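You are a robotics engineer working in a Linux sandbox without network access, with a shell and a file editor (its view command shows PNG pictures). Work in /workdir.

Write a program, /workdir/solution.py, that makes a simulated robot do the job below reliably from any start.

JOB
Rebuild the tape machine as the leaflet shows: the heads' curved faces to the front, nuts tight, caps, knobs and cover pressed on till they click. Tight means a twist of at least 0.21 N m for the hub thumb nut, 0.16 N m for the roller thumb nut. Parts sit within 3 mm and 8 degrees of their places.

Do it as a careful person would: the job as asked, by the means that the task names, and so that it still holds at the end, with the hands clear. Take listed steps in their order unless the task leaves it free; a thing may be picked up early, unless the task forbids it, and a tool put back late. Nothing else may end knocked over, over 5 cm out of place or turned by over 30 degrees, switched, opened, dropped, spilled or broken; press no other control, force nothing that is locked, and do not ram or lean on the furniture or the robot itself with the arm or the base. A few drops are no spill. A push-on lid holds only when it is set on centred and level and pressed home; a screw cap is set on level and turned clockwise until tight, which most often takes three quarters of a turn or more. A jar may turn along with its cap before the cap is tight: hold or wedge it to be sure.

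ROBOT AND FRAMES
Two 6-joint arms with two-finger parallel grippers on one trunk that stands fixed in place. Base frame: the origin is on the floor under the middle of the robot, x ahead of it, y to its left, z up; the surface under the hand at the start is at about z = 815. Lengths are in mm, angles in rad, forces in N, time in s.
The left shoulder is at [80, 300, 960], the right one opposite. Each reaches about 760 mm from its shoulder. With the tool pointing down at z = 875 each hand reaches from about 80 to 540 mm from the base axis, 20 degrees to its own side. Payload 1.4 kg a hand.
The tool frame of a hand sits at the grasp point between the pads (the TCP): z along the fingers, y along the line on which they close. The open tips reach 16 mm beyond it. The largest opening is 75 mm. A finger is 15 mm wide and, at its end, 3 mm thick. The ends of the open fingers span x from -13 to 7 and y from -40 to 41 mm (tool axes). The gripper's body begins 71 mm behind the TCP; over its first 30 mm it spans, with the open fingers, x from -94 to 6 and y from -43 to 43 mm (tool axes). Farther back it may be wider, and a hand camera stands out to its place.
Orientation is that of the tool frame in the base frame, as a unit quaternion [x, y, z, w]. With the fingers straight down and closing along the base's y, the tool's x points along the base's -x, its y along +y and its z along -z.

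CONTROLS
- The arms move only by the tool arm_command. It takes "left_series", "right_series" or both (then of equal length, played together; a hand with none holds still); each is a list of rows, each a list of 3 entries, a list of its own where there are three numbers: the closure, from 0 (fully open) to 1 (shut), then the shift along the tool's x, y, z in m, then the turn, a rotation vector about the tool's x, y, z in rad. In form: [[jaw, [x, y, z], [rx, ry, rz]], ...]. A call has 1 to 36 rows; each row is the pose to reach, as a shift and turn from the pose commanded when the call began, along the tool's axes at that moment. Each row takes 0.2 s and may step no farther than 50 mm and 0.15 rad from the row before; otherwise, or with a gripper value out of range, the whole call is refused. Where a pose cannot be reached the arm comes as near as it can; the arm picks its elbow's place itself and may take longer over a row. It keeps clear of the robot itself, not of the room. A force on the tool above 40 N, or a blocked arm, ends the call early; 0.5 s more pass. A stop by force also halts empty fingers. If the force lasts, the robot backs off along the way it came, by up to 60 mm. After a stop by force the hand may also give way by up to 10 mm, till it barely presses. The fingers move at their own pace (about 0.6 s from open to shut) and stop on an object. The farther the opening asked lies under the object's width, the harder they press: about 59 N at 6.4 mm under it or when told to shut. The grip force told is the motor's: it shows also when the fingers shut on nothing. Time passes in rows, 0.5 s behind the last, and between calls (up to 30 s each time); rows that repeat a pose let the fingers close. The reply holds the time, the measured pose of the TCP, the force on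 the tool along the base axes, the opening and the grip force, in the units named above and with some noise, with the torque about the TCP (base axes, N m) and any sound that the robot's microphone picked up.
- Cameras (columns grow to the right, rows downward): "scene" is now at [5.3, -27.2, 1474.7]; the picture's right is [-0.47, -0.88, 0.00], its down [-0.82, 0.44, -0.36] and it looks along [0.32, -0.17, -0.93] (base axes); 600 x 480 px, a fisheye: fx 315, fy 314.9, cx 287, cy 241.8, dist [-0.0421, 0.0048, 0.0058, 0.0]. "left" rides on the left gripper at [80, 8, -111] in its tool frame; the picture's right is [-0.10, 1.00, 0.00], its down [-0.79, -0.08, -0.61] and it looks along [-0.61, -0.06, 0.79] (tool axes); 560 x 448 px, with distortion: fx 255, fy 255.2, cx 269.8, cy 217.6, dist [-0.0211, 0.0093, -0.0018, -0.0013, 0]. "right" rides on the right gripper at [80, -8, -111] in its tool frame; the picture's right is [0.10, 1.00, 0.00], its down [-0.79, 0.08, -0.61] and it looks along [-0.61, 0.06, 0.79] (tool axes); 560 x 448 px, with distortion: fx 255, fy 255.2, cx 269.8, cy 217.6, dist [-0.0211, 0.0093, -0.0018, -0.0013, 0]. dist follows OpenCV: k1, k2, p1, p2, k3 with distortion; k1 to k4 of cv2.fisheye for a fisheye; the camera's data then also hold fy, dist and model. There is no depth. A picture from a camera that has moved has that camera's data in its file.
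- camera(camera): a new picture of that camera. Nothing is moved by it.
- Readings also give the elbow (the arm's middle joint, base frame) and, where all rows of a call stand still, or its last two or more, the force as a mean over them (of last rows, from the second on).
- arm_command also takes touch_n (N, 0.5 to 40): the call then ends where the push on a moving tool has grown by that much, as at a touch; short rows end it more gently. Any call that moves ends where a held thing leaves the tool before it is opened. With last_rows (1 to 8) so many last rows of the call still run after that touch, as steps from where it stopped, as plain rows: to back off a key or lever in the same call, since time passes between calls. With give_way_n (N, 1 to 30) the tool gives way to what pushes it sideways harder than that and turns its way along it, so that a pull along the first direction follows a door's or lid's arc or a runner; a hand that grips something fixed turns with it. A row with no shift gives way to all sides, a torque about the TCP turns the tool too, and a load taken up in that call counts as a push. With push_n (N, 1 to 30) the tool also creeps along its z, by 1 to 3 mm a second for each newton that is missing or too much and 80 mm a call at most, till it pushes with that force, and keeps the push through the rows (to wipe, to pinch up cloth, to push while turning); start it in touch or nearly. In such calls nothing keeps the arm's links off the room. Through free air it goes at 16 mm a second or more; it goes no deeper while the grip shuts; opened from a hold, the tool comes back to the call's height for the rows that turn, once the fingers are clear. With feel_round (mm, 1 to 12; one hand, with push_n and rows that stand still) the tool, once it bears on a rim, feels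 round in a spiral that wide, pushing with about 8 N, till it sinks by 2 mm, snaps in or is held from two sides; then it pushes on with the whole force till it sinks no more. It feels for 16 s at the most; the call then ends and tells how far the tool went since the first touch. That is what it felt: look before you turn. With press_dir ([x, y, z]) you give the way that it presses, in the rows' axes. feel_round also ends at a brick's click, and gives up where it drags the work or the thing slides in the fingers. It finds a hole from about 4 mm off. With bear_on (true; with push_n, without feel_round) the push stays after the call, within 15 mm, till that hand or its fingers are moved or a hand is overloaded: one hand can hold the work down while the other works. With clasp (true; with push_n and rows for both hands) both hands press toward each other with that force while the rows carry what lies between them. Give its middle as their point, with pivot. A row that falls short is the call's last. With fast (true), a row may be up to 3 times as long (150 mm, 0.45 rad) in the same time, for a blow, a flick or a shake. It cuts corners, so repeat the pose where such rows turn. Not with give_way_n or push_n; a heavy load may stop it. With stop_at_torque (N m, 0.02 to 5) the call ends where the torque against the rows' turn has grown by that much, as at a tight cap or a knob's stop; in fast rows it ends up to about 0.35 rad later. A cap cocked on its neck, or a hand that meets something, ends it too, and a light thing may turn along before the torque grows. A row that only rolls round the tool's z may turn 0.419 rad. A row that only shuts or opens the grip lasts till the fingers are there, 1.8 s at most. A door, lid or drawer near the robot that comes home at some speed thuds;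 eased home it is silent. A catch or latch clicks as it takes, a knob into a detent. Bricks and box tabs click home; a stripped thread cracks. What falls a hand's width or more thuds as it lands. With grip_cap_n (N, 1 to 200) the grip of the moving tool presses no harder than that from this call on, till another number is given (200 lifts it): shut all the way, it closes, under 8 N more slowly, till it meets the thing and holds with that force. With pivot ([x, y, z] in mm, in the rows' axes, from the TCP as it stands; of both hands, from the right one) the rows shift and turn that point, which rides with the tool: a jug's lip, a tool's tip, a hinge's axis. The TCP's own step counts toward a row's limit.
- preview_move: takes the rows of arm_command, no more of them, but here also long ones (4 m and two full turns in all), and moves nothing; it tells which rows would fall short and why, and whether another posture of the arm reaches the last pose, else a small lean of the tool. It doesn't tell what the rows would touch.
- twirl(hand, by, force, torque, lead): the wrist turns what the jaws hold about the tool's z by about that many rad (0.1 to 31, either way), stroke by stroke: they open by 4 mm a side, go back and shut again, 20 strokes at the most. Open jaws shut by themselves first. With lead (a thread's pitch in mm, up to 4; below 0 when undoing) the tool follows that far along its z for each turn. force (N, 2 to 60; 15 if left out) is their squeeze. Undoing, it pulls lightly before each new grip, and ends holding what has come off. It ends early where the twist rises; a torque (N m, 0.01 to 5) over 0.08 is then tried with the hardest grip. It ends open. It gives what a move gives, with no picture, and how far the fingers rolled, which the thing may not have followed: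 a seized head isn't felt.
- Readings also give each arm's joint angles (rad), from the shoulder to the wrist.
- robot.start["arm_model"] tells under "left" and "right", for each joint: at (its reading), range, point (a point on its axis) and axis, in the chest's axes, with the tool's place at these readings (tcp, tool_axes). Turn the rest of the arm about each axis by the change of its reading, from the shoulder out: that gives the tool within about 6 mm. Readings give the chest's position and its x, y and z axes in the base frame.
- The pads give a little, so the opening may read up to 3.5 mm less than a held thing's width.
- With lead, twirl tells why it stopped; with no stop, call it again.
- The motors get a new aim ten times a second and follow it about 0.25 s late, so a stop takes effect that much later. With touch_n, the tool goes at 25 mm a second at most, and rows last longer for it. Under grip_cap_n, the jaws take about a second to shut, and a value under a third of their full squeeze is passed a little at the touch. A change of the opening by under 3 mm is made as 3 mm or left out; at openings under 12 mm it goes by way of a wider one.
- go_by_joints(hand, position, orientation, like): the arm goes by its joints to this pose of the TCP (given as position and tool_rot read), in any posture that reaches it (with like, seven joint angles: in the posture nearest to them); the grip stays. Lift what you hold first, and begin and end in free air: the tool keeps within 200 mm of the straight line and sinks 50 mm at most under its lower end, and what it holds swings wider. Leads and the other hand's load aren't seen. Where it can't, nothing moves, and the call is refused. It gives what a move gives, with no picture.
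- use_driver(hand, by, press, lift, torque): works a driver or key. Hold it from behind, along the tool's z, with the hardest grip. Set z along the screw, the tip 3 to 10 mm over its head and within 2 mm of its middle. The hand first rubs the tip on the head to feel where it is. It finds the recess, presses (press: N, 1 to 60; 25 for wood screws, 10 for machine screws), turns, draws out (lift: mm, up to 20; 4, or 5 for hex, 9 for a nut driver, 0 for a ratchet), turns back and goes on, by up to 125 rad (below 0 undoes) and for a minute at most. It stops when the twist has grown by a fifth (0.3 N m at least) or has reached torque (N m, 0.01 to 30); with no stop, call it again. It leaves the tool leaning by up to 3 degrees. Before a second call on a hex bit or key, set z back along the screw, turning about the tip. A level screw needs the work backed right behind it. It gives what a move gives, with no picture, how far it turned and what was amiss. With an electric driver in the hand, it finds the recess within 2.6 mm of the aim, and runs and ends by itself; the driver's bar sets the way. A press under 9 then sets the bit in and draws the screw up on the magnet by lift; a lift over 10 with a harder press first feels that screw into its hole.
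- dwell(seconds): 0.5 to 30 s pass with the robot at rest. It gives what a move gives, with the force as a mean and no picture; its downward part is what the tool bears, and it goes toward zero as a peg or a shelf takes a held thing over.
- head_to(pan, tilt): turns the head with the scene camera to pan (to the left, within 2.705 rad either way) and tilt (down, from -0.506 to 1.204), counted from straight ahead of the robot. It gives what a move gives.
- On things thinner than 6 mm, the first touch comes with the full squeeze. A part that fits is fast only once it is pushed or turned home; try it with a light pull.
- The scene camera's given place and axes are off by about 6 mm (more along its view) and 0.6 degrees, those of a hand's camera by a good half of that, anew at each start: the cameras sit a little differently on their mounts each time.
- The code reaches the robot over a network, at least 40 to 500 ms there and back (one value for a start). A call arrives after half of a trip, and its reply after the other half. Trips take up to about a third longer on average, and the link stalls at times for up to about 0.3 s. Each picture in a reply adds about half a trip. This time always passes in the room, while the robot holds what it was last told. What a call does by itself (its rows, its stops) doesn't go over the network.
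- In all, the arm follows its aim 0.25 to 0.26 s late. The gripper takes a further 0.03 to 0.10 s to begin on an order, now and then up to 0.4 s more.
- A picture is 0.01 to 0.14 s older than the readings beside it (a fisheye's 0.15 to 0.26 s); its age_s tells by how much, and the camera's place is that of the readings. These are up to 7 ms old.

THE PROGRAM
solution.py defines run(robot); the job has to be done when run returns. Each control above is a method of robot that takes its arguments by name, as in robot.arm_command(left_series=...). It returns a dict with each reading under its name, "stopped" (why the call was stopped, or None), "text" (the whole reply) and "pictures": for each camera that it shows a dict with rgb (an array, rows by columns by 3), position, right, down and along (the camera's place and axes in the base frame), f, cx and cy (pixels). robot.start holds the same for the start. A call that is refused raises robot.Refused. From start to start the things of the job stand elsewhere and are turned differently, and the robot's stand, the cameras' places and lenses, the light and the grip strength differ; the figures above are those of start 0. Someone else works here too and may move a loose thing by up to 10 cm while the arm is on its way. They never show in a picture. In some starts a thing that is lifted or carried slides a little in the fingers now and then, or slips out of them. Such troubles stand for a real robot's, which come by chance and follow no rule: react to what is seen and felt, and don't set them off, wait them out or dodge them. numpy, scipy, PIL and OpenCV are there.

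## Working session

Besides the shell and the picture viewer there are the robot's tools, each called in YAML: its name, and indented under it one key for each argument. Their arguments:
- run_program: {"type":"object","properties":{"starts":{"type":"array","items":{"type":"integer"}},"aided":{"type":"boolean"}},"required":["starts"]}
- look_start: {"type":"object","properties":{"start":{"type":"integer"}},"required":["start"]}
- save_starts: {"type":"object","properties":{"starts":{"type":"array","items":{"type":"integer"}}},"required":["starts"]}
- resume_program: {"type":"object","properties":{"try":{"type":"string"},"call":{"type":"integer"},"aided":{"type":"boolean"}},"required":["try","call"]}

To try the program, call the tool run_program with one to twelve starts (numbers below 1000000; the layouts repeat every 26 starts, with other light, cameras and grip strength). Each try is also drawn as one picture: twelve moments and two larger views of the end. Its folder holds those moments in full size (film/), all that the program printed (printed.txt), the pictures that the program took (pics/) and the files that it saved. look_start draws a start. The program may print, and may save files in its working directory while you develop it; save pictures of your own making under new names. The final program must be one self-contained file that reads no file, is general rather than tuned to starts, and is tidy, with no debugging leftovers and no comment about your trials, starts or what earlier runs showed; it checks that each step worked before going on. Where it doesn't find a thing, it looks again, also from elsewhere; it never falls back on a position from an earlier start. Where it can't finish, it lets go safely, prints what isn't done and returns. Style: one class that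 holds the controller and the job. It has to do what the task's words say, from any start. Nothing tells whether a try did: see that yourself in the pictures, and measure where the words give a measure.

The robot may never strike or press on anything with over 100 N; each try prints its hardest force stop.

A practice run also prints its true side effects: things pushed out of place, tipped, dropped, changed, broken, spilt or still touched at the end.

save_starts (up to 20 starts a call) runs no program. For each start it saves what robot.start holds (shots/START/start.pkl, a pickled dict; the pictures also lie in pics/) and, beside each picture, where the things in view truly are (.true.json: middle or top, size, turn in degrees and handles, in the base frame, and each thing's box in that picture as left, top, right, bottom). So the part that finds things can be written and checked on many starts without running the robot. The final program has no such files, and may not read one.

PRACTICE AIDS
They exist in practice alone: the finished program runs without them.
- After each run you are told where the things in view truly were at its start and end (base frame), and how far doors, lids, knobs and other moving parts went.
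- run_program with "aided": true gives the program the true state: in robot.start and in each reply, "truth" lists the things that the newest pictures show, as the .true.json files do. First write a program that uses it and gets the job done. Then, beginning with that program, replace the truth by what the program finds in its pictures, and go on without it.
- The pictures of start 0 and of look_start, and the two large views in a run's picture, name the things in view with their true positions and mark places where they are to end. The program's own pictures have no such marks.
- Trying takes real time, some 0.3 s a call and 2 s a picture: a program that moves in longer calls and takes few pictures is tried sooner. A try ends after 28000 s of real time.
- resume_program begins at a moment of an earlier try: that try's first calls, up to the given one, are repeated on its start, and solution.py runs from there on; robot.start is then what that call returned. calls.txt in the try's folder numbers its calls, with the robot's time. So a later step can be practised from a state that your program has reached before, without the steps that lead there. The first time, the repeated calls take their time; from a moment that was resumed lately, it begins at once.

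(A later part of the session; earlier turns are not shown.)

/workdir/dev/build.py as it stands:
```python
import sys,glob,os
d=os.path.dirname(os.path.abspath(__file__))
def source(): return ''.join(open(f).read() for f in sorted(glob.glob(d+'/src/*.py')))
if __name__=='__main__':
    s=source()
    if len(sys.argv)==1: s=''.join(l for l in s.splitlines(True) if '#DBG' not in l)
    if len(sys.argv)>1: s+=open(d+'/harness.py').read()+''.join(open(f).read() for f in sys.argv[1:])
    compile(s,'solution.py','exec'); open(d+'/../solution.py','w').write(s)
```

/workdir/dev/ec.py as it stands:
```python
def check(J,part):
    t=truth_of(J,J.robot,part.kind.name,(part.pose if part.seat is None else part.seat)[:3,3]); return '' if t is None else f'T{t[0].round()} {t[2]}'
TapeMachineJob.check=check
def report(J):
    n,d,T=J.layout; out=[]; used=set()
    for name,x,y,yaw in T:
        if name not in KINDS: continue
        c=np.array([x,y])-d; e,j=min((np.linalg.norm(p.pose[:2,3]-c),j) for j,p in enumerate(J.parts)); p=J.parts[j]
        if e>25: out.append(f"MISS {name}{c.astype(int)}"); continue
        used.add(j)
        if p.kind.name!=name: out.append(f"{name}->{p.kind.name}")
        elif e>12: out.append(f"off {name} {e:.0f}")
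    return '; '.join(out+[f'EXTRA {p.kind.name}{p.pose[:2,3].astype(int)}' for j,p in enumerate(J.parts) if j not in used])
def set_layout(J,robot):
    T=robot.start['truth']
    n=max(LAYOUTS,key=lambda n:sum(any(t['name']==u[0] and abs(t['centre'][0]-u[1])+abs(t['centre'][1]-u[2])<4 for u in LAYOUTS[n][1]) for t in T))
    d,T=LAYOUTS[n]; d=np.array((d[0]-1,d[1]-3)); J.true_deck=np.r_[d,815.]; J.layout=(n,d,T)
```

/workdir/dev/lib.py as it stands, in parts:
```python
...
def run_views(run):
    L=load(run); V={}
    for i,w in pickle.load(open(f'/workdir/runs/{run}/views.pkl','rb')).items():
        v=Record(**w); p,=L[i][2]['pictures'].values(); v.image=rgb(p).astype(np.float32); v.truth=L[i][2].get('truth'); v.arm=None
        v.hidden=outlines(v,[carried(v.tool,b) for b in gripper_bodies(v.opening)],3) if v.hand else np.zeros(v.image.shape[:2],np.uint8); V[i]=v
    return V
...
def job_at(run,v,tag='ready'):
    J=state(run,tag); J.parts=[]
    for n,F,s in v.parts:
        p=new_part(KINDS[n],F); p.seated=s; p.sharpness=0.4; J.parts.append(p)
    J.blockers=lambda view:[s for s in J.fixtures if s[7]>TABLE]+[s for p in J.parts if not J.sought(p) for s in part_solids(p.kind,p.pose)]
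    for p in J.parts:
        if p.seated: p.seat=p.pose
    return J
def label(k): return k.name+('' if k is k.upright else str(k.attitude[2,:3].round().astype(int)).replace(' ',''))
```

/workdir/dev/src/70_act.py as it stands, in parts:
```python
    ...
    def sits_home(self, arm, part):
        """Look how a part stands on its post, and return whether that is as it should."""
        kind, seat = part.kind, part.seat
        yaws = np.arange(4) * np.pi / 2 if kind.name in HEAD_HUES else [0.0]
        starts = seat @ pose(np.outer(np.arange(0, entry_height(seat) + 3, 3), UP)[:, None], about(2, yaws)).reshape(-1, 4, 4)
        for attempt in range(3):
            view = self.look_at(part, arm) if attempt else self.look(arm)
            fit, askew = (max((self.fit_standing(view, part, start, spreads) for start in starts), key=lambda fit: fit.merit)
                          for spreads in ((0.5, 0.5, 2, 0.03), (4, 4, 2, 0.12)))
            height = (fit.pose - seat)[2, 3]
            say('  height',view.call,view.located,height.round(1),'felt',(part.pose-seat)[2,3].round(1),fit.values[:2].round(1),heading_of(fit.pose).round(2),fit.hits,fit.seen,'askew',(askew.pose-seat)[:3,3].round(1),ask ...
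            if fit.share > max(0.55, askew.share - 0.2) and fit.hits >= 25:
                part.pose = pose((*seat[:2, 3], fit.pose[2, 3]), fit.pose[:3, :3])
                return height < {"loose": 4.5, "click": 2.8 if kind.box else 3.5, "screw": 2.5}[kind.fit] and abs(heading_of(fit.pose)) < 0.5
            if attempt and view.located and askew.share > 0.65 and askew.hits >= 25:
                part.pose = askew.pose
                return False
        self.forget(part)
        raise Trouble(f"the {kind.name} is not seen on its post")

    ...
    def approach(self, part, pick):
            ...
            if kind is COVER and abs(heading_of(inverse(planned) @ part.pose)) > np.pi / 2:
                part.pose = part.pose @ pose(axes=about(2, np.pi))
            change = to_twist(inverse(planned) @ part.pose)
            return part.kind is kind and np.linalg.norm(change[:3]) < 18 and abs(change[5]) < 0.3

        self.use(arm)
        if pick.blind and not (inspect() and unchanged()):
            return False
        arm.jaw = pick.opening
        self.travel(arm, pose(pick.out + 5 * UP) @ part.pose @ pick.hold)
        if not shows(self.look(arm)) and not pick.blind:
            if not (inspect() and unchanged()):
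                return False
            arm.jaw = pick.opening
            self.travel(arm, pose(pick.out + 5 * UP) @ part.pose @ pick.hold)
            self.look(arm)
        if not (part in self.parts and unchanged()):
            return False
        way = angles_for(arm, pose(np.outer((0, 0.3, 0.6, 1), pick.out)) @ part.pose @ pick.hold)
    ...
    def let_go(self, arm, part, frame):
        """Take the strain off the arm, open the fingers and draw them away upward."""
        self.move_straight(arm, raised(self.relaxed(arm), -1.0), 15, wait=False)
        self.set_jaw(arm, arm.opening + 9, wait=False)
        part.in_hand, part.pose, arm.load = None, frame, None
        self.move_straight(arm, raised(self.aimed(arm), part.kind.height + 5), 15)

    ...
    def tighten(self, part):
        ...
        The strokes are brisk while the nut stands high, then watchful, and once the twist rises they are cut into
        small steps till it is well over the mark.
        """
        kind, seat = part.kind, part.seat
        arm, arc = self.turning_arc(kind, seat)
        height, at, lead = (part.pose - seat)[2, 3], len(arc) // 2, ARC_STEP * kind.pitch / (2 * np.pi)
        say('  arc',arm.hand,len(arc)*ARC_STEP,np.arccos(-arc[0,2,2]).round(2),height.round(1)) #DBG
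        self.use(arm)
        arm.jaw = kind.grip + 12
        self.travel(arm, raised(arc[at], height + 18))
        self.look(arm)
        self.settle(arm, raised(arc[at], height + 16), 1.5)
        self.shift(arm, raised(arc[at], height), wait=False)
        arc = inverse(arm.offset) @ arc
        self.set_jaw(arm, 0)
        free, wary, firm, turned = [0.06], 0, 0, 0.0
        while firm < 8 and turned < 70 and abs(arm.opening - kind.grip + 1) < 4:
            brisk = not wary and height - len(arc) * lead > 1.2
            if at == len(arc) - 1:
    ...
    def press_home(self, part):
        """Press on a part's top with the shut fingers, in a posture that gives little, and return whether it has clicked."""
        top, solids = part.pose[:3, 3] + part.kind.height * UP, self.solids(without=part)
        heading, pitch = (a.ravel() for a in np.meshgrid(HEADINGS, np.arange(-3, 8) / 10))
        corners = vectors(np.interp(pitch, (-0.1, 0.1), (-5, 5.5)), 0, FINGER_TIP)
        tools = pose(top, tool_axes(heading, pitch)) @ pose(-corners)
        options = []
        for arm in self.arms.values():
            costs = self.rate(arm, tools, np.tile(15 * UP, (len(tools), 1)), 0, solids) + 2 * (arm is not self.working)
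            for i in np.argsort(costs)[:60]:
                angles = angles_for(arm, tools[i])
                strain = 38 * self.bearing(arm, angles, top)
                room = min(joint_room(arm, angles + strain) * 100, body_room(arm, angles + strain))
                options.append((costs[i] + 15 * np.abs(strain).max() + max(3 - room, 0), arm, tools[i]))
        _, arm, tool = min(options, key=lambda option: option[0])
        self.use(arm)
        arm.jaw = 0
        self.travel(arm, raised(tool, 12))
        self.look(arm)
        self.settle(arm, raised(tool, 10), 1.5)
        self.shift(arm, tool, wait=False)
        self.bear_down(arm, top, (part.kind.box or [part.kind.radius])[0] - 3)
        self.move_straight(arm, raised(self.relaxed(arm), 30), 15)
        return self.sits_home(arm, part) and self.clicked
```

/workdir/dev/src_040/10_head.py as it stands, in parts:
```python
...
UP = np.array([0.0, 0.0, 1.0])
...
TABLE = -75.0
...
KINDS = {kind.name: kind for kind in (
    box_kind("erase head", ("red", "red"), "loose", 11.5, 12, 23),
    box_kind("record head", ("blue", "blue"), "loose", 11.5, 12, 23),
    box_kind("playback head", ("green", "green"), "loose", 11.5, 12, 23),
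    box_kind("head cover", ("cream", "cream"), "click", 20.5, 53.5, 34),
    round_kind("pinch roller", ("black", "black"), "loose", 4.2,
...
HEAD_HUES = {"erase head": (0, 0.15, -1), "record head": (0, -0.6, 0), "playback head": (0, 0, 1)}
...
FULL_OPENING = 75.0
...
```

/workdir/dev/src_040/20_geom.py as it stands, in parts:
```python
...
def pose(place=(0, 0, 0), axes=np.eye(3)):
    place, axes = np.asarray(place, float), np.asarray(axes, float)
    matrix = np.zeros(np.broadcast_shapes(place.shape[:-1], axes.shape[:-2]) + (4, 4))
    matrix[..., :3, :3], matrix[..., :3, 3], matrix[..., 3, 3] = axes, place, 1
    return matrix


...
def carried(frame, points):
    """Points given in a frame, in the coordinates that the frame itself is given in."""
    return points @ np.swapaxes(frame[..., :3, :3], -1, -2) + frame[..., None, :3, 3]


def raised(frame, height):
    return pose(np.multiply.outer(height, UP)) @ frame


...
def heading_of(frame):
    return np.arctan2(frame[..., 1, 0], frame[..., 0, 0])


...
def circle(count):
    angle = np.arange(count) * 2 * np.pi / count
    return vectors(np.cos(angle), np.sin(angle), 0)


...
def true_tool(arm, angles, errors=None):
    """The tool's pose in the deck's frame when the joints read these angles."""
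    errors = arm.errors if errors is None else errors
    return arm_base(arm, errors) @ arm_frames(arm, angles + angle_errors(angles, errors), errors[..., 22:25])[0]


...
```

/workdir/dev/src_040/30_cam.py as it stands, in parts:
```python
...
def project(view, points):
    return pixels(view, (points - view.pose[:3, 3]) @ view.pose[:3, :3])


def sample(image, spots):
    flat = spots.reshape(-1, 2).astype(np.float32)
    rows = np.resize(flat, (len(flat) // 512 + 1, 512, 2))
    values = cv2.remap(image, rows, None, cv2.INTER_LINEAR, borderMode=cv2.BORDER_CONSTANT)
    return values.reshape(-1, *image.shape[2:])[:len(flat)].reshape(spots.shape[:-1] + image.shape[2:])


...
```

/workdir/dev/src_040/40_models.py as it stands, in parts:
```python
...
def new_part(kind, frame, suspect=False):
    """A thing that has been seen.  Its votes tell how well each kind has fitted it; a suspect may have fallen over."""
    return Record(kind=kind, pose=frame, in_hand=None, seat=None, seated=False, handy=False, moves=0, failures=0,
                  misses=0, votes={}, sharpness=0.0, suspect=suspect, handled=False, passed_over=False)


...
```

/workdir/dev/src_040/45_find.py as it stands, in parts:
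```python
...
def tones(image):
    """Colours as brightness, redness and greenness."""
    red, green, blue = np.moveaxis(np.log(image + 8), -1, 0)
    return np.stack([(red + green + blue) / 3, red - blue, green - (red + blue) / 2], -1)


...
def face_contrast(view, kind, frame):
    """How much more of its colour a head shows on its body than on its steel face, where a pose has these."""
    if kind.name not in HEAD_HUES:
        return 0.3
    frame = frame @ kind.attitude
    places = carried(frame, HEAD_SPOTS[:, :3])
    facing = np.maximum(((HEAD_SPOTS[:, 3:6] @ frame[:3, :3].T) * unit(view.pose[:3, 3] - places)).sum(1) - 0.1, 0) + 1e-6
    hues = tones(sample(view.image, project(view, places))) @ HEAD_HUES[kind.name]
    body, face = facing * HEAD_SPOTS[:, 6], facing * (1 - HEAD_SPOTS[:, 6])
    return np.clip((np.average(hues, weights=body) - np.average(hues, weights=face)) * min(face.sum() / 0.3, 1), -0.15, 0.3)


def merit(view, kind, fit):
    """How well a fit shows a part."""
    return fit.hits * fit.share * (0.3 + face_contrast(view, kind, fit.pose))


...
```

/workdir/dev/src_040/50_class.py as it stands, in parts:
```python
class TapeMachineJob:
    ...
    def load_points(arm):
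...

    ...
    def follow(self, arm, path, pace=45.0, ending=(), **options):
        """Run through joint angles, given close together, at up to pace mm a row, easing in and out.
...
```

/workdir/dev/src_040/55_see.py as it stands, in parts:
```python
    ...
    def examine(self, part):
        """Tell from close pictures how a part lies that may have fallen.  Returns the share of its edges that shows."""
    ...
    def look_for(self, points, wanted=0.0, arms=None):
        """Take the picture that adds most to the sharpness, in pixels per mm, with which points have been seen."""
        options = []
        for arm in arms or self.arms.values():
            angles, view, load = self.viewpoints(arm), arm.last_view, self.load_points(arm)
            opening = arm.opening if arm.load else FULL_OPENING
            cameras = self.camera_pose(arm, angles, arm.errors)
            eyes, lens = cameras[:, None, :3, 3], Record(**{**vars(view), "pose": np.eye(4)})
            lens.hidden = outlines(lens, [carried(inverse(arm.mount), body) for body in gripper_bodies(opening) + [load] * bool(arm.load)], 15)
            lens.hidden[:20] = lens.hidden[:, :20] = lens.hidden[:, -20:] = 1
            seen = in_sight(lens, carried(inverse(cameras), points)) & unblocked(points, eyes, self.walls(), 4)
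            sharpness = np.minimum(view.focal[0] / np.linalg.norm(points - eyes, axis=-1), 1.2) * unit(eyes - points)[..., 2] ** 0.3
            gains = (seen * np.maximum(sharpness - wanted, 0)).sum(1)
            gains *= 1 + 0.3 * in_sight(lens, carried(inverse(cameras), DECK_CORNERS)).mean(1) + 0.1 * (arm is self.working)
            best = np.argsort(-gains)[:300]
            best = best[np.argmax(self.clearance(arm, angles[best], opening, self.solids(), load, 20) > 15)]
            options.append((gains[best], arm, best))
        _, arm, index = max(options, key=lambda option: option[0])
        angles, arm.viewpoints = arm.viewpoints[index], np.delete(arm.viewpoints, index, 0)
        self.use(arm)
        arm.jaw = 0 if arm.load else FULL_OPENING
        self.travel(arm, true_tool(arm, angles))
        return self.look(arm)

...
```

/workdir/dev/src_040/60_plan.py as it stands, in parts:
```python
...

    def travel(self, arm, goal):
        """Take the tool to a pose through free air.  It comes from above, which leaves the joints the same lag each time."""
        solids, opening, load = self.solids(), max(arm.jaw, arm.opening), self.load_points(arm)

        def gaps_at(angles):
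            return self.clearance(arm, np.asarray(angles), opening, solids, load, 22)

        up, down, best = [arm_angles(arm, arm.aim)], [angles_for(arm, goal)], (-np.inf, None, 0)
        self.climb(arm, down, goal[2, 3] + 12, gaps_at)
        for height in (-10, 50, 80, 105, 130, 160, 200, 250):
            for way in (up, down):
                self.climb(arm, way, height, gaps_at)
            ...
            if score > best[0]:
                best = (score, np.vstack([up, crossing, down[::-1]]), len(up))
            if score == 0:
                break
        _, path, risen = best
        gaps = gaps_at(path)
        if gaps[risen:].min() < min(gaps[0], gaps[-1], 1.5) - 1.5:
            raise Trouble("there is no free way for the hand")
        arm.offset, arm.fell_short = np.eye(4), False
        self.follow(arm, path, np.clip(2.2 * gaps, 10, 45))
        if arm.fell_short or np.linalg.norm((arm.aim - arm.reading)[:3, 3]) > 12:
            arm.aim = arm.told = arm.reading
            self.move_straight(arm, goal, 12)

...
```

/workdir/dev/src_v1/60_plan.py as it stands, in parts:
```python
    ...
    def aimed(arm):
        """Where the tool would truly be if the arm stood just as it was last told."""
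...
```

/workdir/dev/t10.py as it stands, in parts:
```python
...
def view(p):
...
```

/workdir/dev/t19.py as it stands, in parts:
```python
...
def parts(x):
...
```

```bash
cd /workdir/dev; grep -n "\.jaw" src/*.py | cut -c1-150; cat > /tmp/p2.py <<'E'
def rep(f,a,b,n=1):
    s=open(f).read(); assert s.count(a)==n,(f,a,s.count(a)); open(f,'w').write(s.replace(a,b))
rep('src/60_plan.py','''    def travel(self, arm, goal):
        """Take the tool to a pose through free air.  It comes from above, which leaves the joints the same lag each time."""
        solids, opening, load = self.solids(), max(arm.jaw, arm.opening), self.load_points(arm)
''','''    def travel(self, arm, goal, jaw=None):
        """Take the tool to a pose through free air.  It comes from above, which leaves the joints the same lag each time.

        The jaws go to a new opening only when they have left the place where they stood.
        """
        jaw = arm.jaw if jaw is None else jaw
        solids, opening, load = self.solids(), max(jaw, arm.jaw, arm.opening), self.load_points(arm)
''')
rep('src/60_plan.py','''        arm.offset, arm.fell_short = np.eye(4), False
        self.follow(arm, path, np.clip(2.2 * gaps, 10, 45))
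''','''        arm.offset, arm.fell_short, paces = np.eye(4), False, np.clip(2.2 * gaps, 10, 45)
        if jaw != arm.jaw:
            places = true_tool(arm, path)[:, :3, 3]
            away = np.argmax(np.r_[np.linalg.norm(places[:-1] - places[0], axis=1) > 25, True])
            self.follow(arm, path[:away], paces[:away], wait=False)
            arm.jaw, path, paces = jaw, path[away:], paces[away:]
        self.follow(arm, path, paces)
''')
rep('src/55_see.py','''        arm.jaw = 0 if arm.load else FULL_OPENING
        self.travel(arm, true_tool(arm, angles))
''','''        self.travel(arm, true_tool(arm, angles), 0 if arm.load else FULL_OPENING)
''')
rep('src/70_act.py','''            arm.jaw = pick.opening
            self.travel(arm, pose(pick.out + 5 * UP) @ part.pose @ pick.hold)
''','''            self.travel(arm, pose(pick.out + 5 * UP) @ part.pose @ pick.hold, pick.opening)
''')
rep('src/70_act.py','''        arm.jaw = pick.opening
        self.travel(arm, pose(pick.out + 5 * UP) @ part.pose @ pick.hold)
''','''        self.travel(arm, pose(pick.out + 5 * UP) @ part.pose @ pick.hold, pick.opening)
''')
rep('src/70_act.py','''        arm.jaw = kind.grip + 12
        self.travel(arm, raised(arc[at], height + 18))
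''','''        self.travel(arm, raised(arc[at], height + 18), kind.grip + 12)
''')
rep('src/70_act.py','''        arm.jaw = 0
        self.travel(arm, raised(tool, 12))
''','''        self.travel(arm, raised(tool, 12), 0)
''')
rep('src/70_act.py',"raised(self.aimed(arm), part.kind.height + 5), 15)","raised(self.aimed(arm), part.kind.height + 12), 15)")
rep('src/70_act.py','''                return height < {"loose": 4.5, "click": 2.8 if kind.box else 3.5, "screw": 2.5}[kind.fit] and abs(heading_of(fit.pose)) < 0.5
''','''                highest = {"loose": 4.5, "click": 2.8 if kind.box else 3.5, "screw": 2.5}[kind.fit]
                return -8 < height < highest and abs(heading_of(fit.pose)) < 0.5
''')
rep('src/45_find.py','''    if kind.name not in HEAD_HUES:
        return 0.3
    frame = frame @ kind.attitude
''','''    frame = frame @ kind.attitude
''')
rep('src/45_find.py','''    return np.clip((np.average(hues, weights=body) - np.average(hues, weights=face)) * min(face.sum() / 0.3, 1), -0.15, 0.3)


def merit(view, kind, fit):
    """How well a fit shows a part."""
    return fit.hits * fit.share * (0.3 + face_contrast(view, kind, fit.pose))
''','''    return (np.average(hues, weights=body) - np.average(hues, weights=face)) * min(face.sum() / 0.3, 1)


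def end_contrast(view, kind, frame):
    """How plainly a part that is steel at one end and black at the other shows the end that a pose turns up."""
    ring = circle(14) * kind.radius
    end, ground = (np.median(tones(sample(view.image, project(view, carried(frame, spots))))[:, 0])
                   for spots in (0.6 * ring + kind.height * UP, 1.7 * ring))
    lightness = end - ground + 0.5 * (frame[2, 3] > TABLE / 2)
    return lightness if (kind.paints[0] == "steel") == (kind is kind.upright) else -lightness


def merit(view, kind, fit):
    """How well a fit shows a part, by its edges and its colours."""
    contrast = 1.0
    if kind.name in HEAD_HUES:
        contrast = face_contrast(view, kind, fit.pose)
    elif set(kind.paints) == {"steel", "black"} and not kind.box:
        contrast = end_contrast(view, kind, fit.pose)
    return fit.hits * fit.share * (0.3 + np.clip(contrast, -0.15, 0.3))
''')
E
python3 /tmp/p2.py && grep -n "face_contrast\|merit" src/*.py | cut -c1-170
```

```text
src/50_class.py:84:        arm.rows += [(float(1 - arm.jaw / FULL_OPENING), aim) for aim in aims]
src/50_class.py:147:        arm.jaw = float(np.clip(opening, 0, FULL_OPENING))
src/55_see.py:198:        arm.jaw = 0 if arm.load else FULL_OPENING
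src/60_plan.py:175:        solids, opening, load = self.solids(), max(arm.jaw, arm.opening), self.load_points(arm)
src/70_act.py:117:        arm.jaw = pick.opening
src/70_act.py:122:            arm.jaw = pick.opening
src/70_act.py:390:        arm.jaw = kind.grip + 12
src/70_act.py:459:        arm.jaw = 0
src/80_job.py:93:        elif not part and arm.jaw == 0 and arm.opening > 5:
src/45_find.py:76:def face_contrast(view, kind, frame):
src/45_find.py:95:def merit(view, kind, fit):
src/45_find.py:99:        contrast = face_contrast(view, kind, fit.pose)
src/55_see.py:124:                       for shape, axes in attitudes(kind) for place in places), key=lambda fit: fit.merit)
src/55_see.py:125:            say('  top of',base.kind.name,view.call,view.located,fit.pose[:3,3].round(),fit.hits,fit.seen,round(fit.merit,2)) #DBG
src/55_see.py:151:                               key=lambda fit: fit.merit) for shape, axes in guesses])
src/55_see.py:152:            best = np.argmax(np.sum([[fit.merit for fit in fits] for fits in rounds], 0) * [1 + 0.1 * (shape is kind) for shape, _ in guesses])
src/55_see.py:153:            fit = max((fits[best] for fits in rounds), key=lambda fit: fit.merit)
src/70_act.py:17:        fit.merit = merit(view, kind, fit)
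src/70_act.py:25:                  key=lambda fit: fit.merit)
src/70_act.py:29:            moved = max((self.fit_standing(view, part, start, (4, 4, spreads[2], 0.15)) for start in starts), key=lambda fit: fit.merit)
src/70_act.py:45:            fit, askew = (max((self.fit_standing(view, part, start, spreads) for start in starts), key=lambda fit: fit.merit)
src/70_act.py:75:                  key=lambda fit: merit(view, kind, fit) * (0.7 if fit.turn else 1))
```

```bash
cd /workdir/dev; cat ../runs/03[4-9]*/out.txt ../runs/04[0-3]*/out.txt 2>/dev/null | grep "^  height" | python3 -c "
import sys,re,numpy as np
H=[]
for l in sys.stdin:
    m=re.match(r'  height \d+ (\w+) (\S+) felt \S+ \[.*?\] \S+ (\d+) (\d+) askew \[.*?\] (\d+) (\d+) ?(.*)',l)
    if m and int(m[3])>0.55*int(m[4]) and int(m[3])>=25: H.append((float(m[2]),m[1],m[7]))
print(len(H),sorted(H)[:8])"
cat > t118.py <<'E'
from lib import *
V=run_views('043_start313')
for calls,c in (((96,99,102),(181,93)),((552,554,557),(-135,353)),((593,595,597),(-121,380)),((634,637,639),(-116,376)),((675,677,679),(-121,378))):
    J=job_at('043_start313',V[calls[0]]); kind=KINDS['reel table']; J.parts=[p for p in J.parts if p.kind is not kind]
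    part=new_part(kind,pose((*c,TABLE)),True); J.parts.append(part); it=iter(calls)
    J.look_at=lambda p:V[next(it)]; J.observe=lambda v:[]; J.check=lambda p:''
    s=J.examine(part); print(calls,label(part.kind),round(s,2))
E
OMP_NUM_THREADS=1 python3 t118.py
```

```text
797 [(-10.4, 'True', 'T[  1.   0. -14.] 0'), (-2.3, 'True', 'T[1. 0. 0.] 0'), (-1.9, 'True', 'T[1. 0. 0.] 0'), (-1.9, 'True', 'T[1. 0. 0.] 0'), (-1.8, 'True', 'T[1. 0. 0.] 0'), (-1.7, 'True', 'T[1. 0. 0.] 0'), (-1.7, 'True', 'T[1. 0. 0.] 0'), (-1.7, 'True', 'T[1. 0. 0.] 0')]
(96, 99, 102) reel table 0.79
(552, 554, 557) reel table[00-1] 0.72
(593, 595, 597) reel table 0.61
(634, 637, 639) reel table[00-1] 0.76
(675, 677, 679) reel table 0.88
```

```bash
cd /workdir/dev; ls | tr '\n' ' ' | cut -c1-2500; echo; cmp ../solution.py final_040.py && echo same; diff -r src src_040 | head -150
```

```text
a.txt aid.py aid_old.py att.pkl att0.pkl att1.pkl b.txt build.py c.py cache cam.py det.py det0.pkl det1.pkl det_newa.pkl det_newb.pkl det_olda.pkl det_oldb.pkl e1.py e10.py e11.py e12.py e2.py e3.py e4.py e5.py e6.py e7.py e8.py e9.py ec.py ed.py f.sh fake.py fallen.pkl final_034.py final_038.py final_040.py fk g.sh h.sh harness.py k.sh kin.py layouts.pkl lib.py m.png m1.png m_a.png m_b.png mont.py o.sh ov.py p.py pecks.pkl show.py simplan.py src src_023 src_024 src_025 src_026 src_027 src_028 src_029 src_029b src_030 src_031 src_033 src_034 src_036 src_037 src_038 src_040 src_v1 t1.py t10.py t100.py t101.py t102.py t103.py t104.py t105.py t106.py t107.py t108.py t109.py t11.py t110.py t111.py t112.py t113.py t114.py t115.py t116.py t117.py t118.py t12.py t13.py t14.py t15.py t16.py t17.py t18.py t19.py t2.py t20.py t21.py t22.py t23.py t24.py t25.py t26.py t27.py t28.py t3.py t30.py t31.py t32.py t33.py t34.py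 t35.py t36.py t37.py t38.py t39.py t4.py t40.py t41.py t42.py t43.py t44.py t45.py t46.py t47.py t48.py t49.py t5.py t50.py t51.py t52.py t53.py t54.py t55.py t56.py t57.py t58.py t59.py t6.py t60.py t61.py t62.py t63.py t7.py t70.py t71.py t72.py t73.py t74.py t75.py t76.py t77.py t78.py t79.py t8.py t80.py t81.py t82.py t83.py t84.py t85.py t86.py t87.py t88.py t89.py t9.py t90.py t91.py t92.py t93.py t94.py t95.py t96.py t97.py t98.py t99.py tones.pkl track.py truth.py views.py world.py 

same
diff -r src/45_find.py src_040/45_find.py
77a78,79
>     if kind.name not in HEAD_HUES:
>         return 0.3
83,92c85
<     return (np.average(hues, weights=body) - np.average(hues, weights=face)) * min(face.sum() / 0.3, 1)
< 
< 
< def end_contrast(view, kind, frame):
<     """How plainly a part that is steel at one end and black at the other shows the end that a pose turns up."""
<     ring = circle(14) * kind.radius
<     end, ground = (np.median(tones(sample(view.image, project(view, carried(frame, spots))))[:, 0])
<                    for spots in (0.6 * ring + kind.height * UP, 1.7 * ring))
<     lightness = end - ground + 0.5 * (frame[2, 3] > TABLE / 2)
<     return lightness if (kind.paints[0] == "steel") == (kind is kind.upright) else -lightness
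---
>     return np.clip((np.average(hues, weights=body) - np.average(hues, weights=face)) * min(face.sum() / 0.3, 1), -0.15, 0.3)
96,102c89,90
<     """How well a fit shows a part, by its edges and its colours."""
<     contrast = 1.0
<     if kind.name in HEAD_HUES:
<         contrast = face_contrast(view, kind, fit.pose)
<     elif set(kind.paints) == {"steel", "black"} and not kind.box:
<         contrast = end_contrast(view, kind, fit.pose)
<     return fit.hits * fit.share * (0.3 + np.clip(contrast, -0.15, 0.3))
---
>     """How well a fit shows a part."""
>     return fit.hits * fit.share * (0.3 + face_contrast(view, kind, fit.pose))
diff -r src/55_see.py src_040/55_see.py
198c198,199
<         self.travel(arm, true_tool(arm, angles), 0 if arm.load else FULL_OPENING)
---
>         arm.jaw = 0 if arm.load else FULL_OPENING
>         self.travel(arm, true_tool(arm, angles))
diff -r src/60_plan.py src_040/60_plan.py
173,179c173,175
<     def travel(self, arm, goal, jaw=None):
<         """Take the tool to a pose through free air.  It comes from above, which leaves the joints the same lag each time.
< 
<         The jaws go to a new opening only when they have left the place where they stood.
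<         """
<         jaw = arm.jaw if jaw is None else jaw
<         solids, opening, load = self.solids(), max(jaw, arm.jaw, arm.opening), self.load_points(arm)
---
>     def travel(self, arm, goal):
>         """Take the tool to a pose through free air.  It comes from above, which leaves the joints the same lag each time."""
>         solids, opening, load = self.solids(), max(arm.jaw, arm.opening), self.load_points(arm)
202,208c198,199
<         arm.offset, arm.fell_short, paces = np.eye(4), False, np.clip(2.2 * gaps, 10, 45)
<         if jaw != arm.jaw:
<             places = true_tool(arm, path)[:, :3, 3]
<             away = np.argmax(np.r_[np.linalg.norm(places[:-1] - places[0], axis=1) > 25, True])
<             self.follow(arm, path[:away], paces[:away], wait=False)
<             arm.jaw, path, paces = jaw, path[away:], paces[away:]
<         self.follow(arm, path, paces)
---
>         arm.offset, arm.fell_short = np.eye(4), False
>         self.follow(arm, path, np.clip(2.2 * gaps, 10, 45))
diff -r src/70_act.py src_040/70_act.py
51,52c51
<                 highest = {"loose": 4.5, "click": 2.8 if kind.box else 3.5, "screw": 2.5}[kind.fit]
<                 return -8 < height < highest and abs(heading_of(fit.pose)) < 0.5
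---
>                 return height < {"loose": 4.5, "click": 2.8 if kind.box else 3.5, "screw": 2.5}[kind.fit] and abs(heading_of(fit.pose)) < 0.5
118c117,118
<         self.travel(arm, pose(pick.out + 5 * UP) @ part.pose @ pick.hold, pick.opening)
---
>         arm.jaw = pick.opening
>         self.travel(arm, pose(pick.out + 5 * UP) @ part.pose @ pick.hold)
122c122,123
<             self.travel(arm, pose(pick.out + 5 * UP) @ part.pose @ pick.hold, pick.opening)
---
>             arm.jaw = pick.opening
>             self.travel(arm, pose(pick.out + 5 * UP) @ part.pose @ pick.hold)
168c169
<         self.move_straight(arm, raised(self.aimed(arm), part.kind.height + 12), 15)
---
>         self.move_straight(arm, raised(self.aimed(arm), part.kind.height + 5), 15)
389c390,391
<         self.travel(arm, raised(arc[at], height + 18), kind.grip + 12)
---
>         arm.jaw = kind.grip + 12
>         self.travel(arm, raised(arc[at], height + 18))
442c444
<         """Press on a part's top with the shut fingers, in a posture that gives little, and return whether it has clicked."""
---
>         """Press on a part's top with the shut fingers, and return whether it has clicked."""
452,454c454,455
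<                 strain = 38 * self.bearing(arm, angles, top)
<                 room = min(joint_room(arm, angles + strain) * 100, body_room(arm, angles + strain))
<                 options.append((costs[i] + 15 * np.abs(strain).max() + max(3 - room, 0), arm, tools[i]))
---
>                 pressing = angles + 38 * self.bearing(arm, angles, top)
>                 options.append((costs[i] + max(3 - min(joint_room(arm, pressing) * 100, body_room(arm, pressing)), 0), arm, tools[i]))
457c458,459
<         self.travel(arm, raised(tool, 12), 0)
---
>         arm.jaw = 0
>         self.travel(arm, raised(tool, 12))
diff -r src/80_job.py src_040/80_job.py
23c23
<         """The part and the seat to go on with.  Where one is missing, look for it first.  One that was in hand is surely real."""
---
>         """The part and the seat to go on with.  Where one is missing, look for it first."""
31c31
<             return (-side * part.pose[1, 3] / 100 + 100 * part.moves - 800 * part.handled - 300 * min(part.sharpness, 0.3)
---
>             return (-side * part.pose[1, 3] / 100 + 100 * part.moves - 300 * min(part.sharpness, 0.3)
```

```bash
cd /workdir/dev; export OMP_NUM_THREADS=1; cat build.py; wc -l src/*; cat k.sh; python3 build.py aid.py ec.py e8.py; python3 -c "import ast;ast.parse(open('/workdir/solution.py').read());print('ok')"; cat e8.py
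```

```text
import sys,glob,os
d=os.path.dirname(os.path.abspath(__file__))
def source(): return ''.join(open(f).read() for f in sorted(glob.glob(d+'/src/*.py')))
if __name__=='__main__':
    s=source()
    if len(sys.argv)==1: s=''.join(l for l in s.splitlines(True) if '#DBG' not in l)
    if len(sys.argv)>1: s+=open(d+'/harness.py').read()+''.join(open(f).read() for f in sys.argv[1:])
    compile(s,'solution.py','exec'); open(d+'/../solution.py','w').write(s)
   149 src/10_head.py
   158 src/20_geom.py
   171 src/30_cam.py
   310 src/40_models.py
   260 src/45_find.py
   295 src/50_class.py
   246 src/55_see.py
   222 src/60_plan.py
   463 src/70_act.py
   244 src/75_rake.py
   152 src/80_job.py
  2670 total
# compact events of a log: k.sh RUN from-pattern lines
awk "/$2/{f=1} f" ../runs/$1/out.txt | grep -E "^==|TROUBLE|FAILED|examine|panel|changed|READY${4:-}" | sed "s/np.float64//g;s/array//g;s/capstan //;s/[()]//g;s/  */ /g;s/guide roller/GR/g" | cut -c1-${5:-110} | awk '{k=$0; gsub(/[0-9.]+/,"",k); if(k==p){n++; if(n>1) next} else n=0; p=k; print}' | head -${3:-30}
ok
def experiment(robot):
    global print,LIMIT
    real=print; print=lambda *a:None; LIMIT=2600
    J=TapeMachineJob(robot); set_layout(J,robot); J.get_ready(); J.clear_awkward_parts(); dump(J,'ready'); say('READY',robot.t,J.layout[0],report(J)); bad=[]
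    for name,places,height in LEAFLET_STEPS:
        if any(places==b or name=='head cover' and abs(b[0][0]+43)<1 for b in bad): continue
        try: J.do_step(name,places,height)
        except Exception as e:
            say('FAILED',name,e if isinstance(e,Trouble) else traceback.format_exc()); real('FAILED',name,str(e)[:60]); bad.append(places)
            with suppress(Exception): J.recover(None)
    for a in J.arms.values(): J.park(a)
    J.look_with_head(np.arctan2(*J.deck[1::-1,3]),1.0); say('END',robot.t)
```

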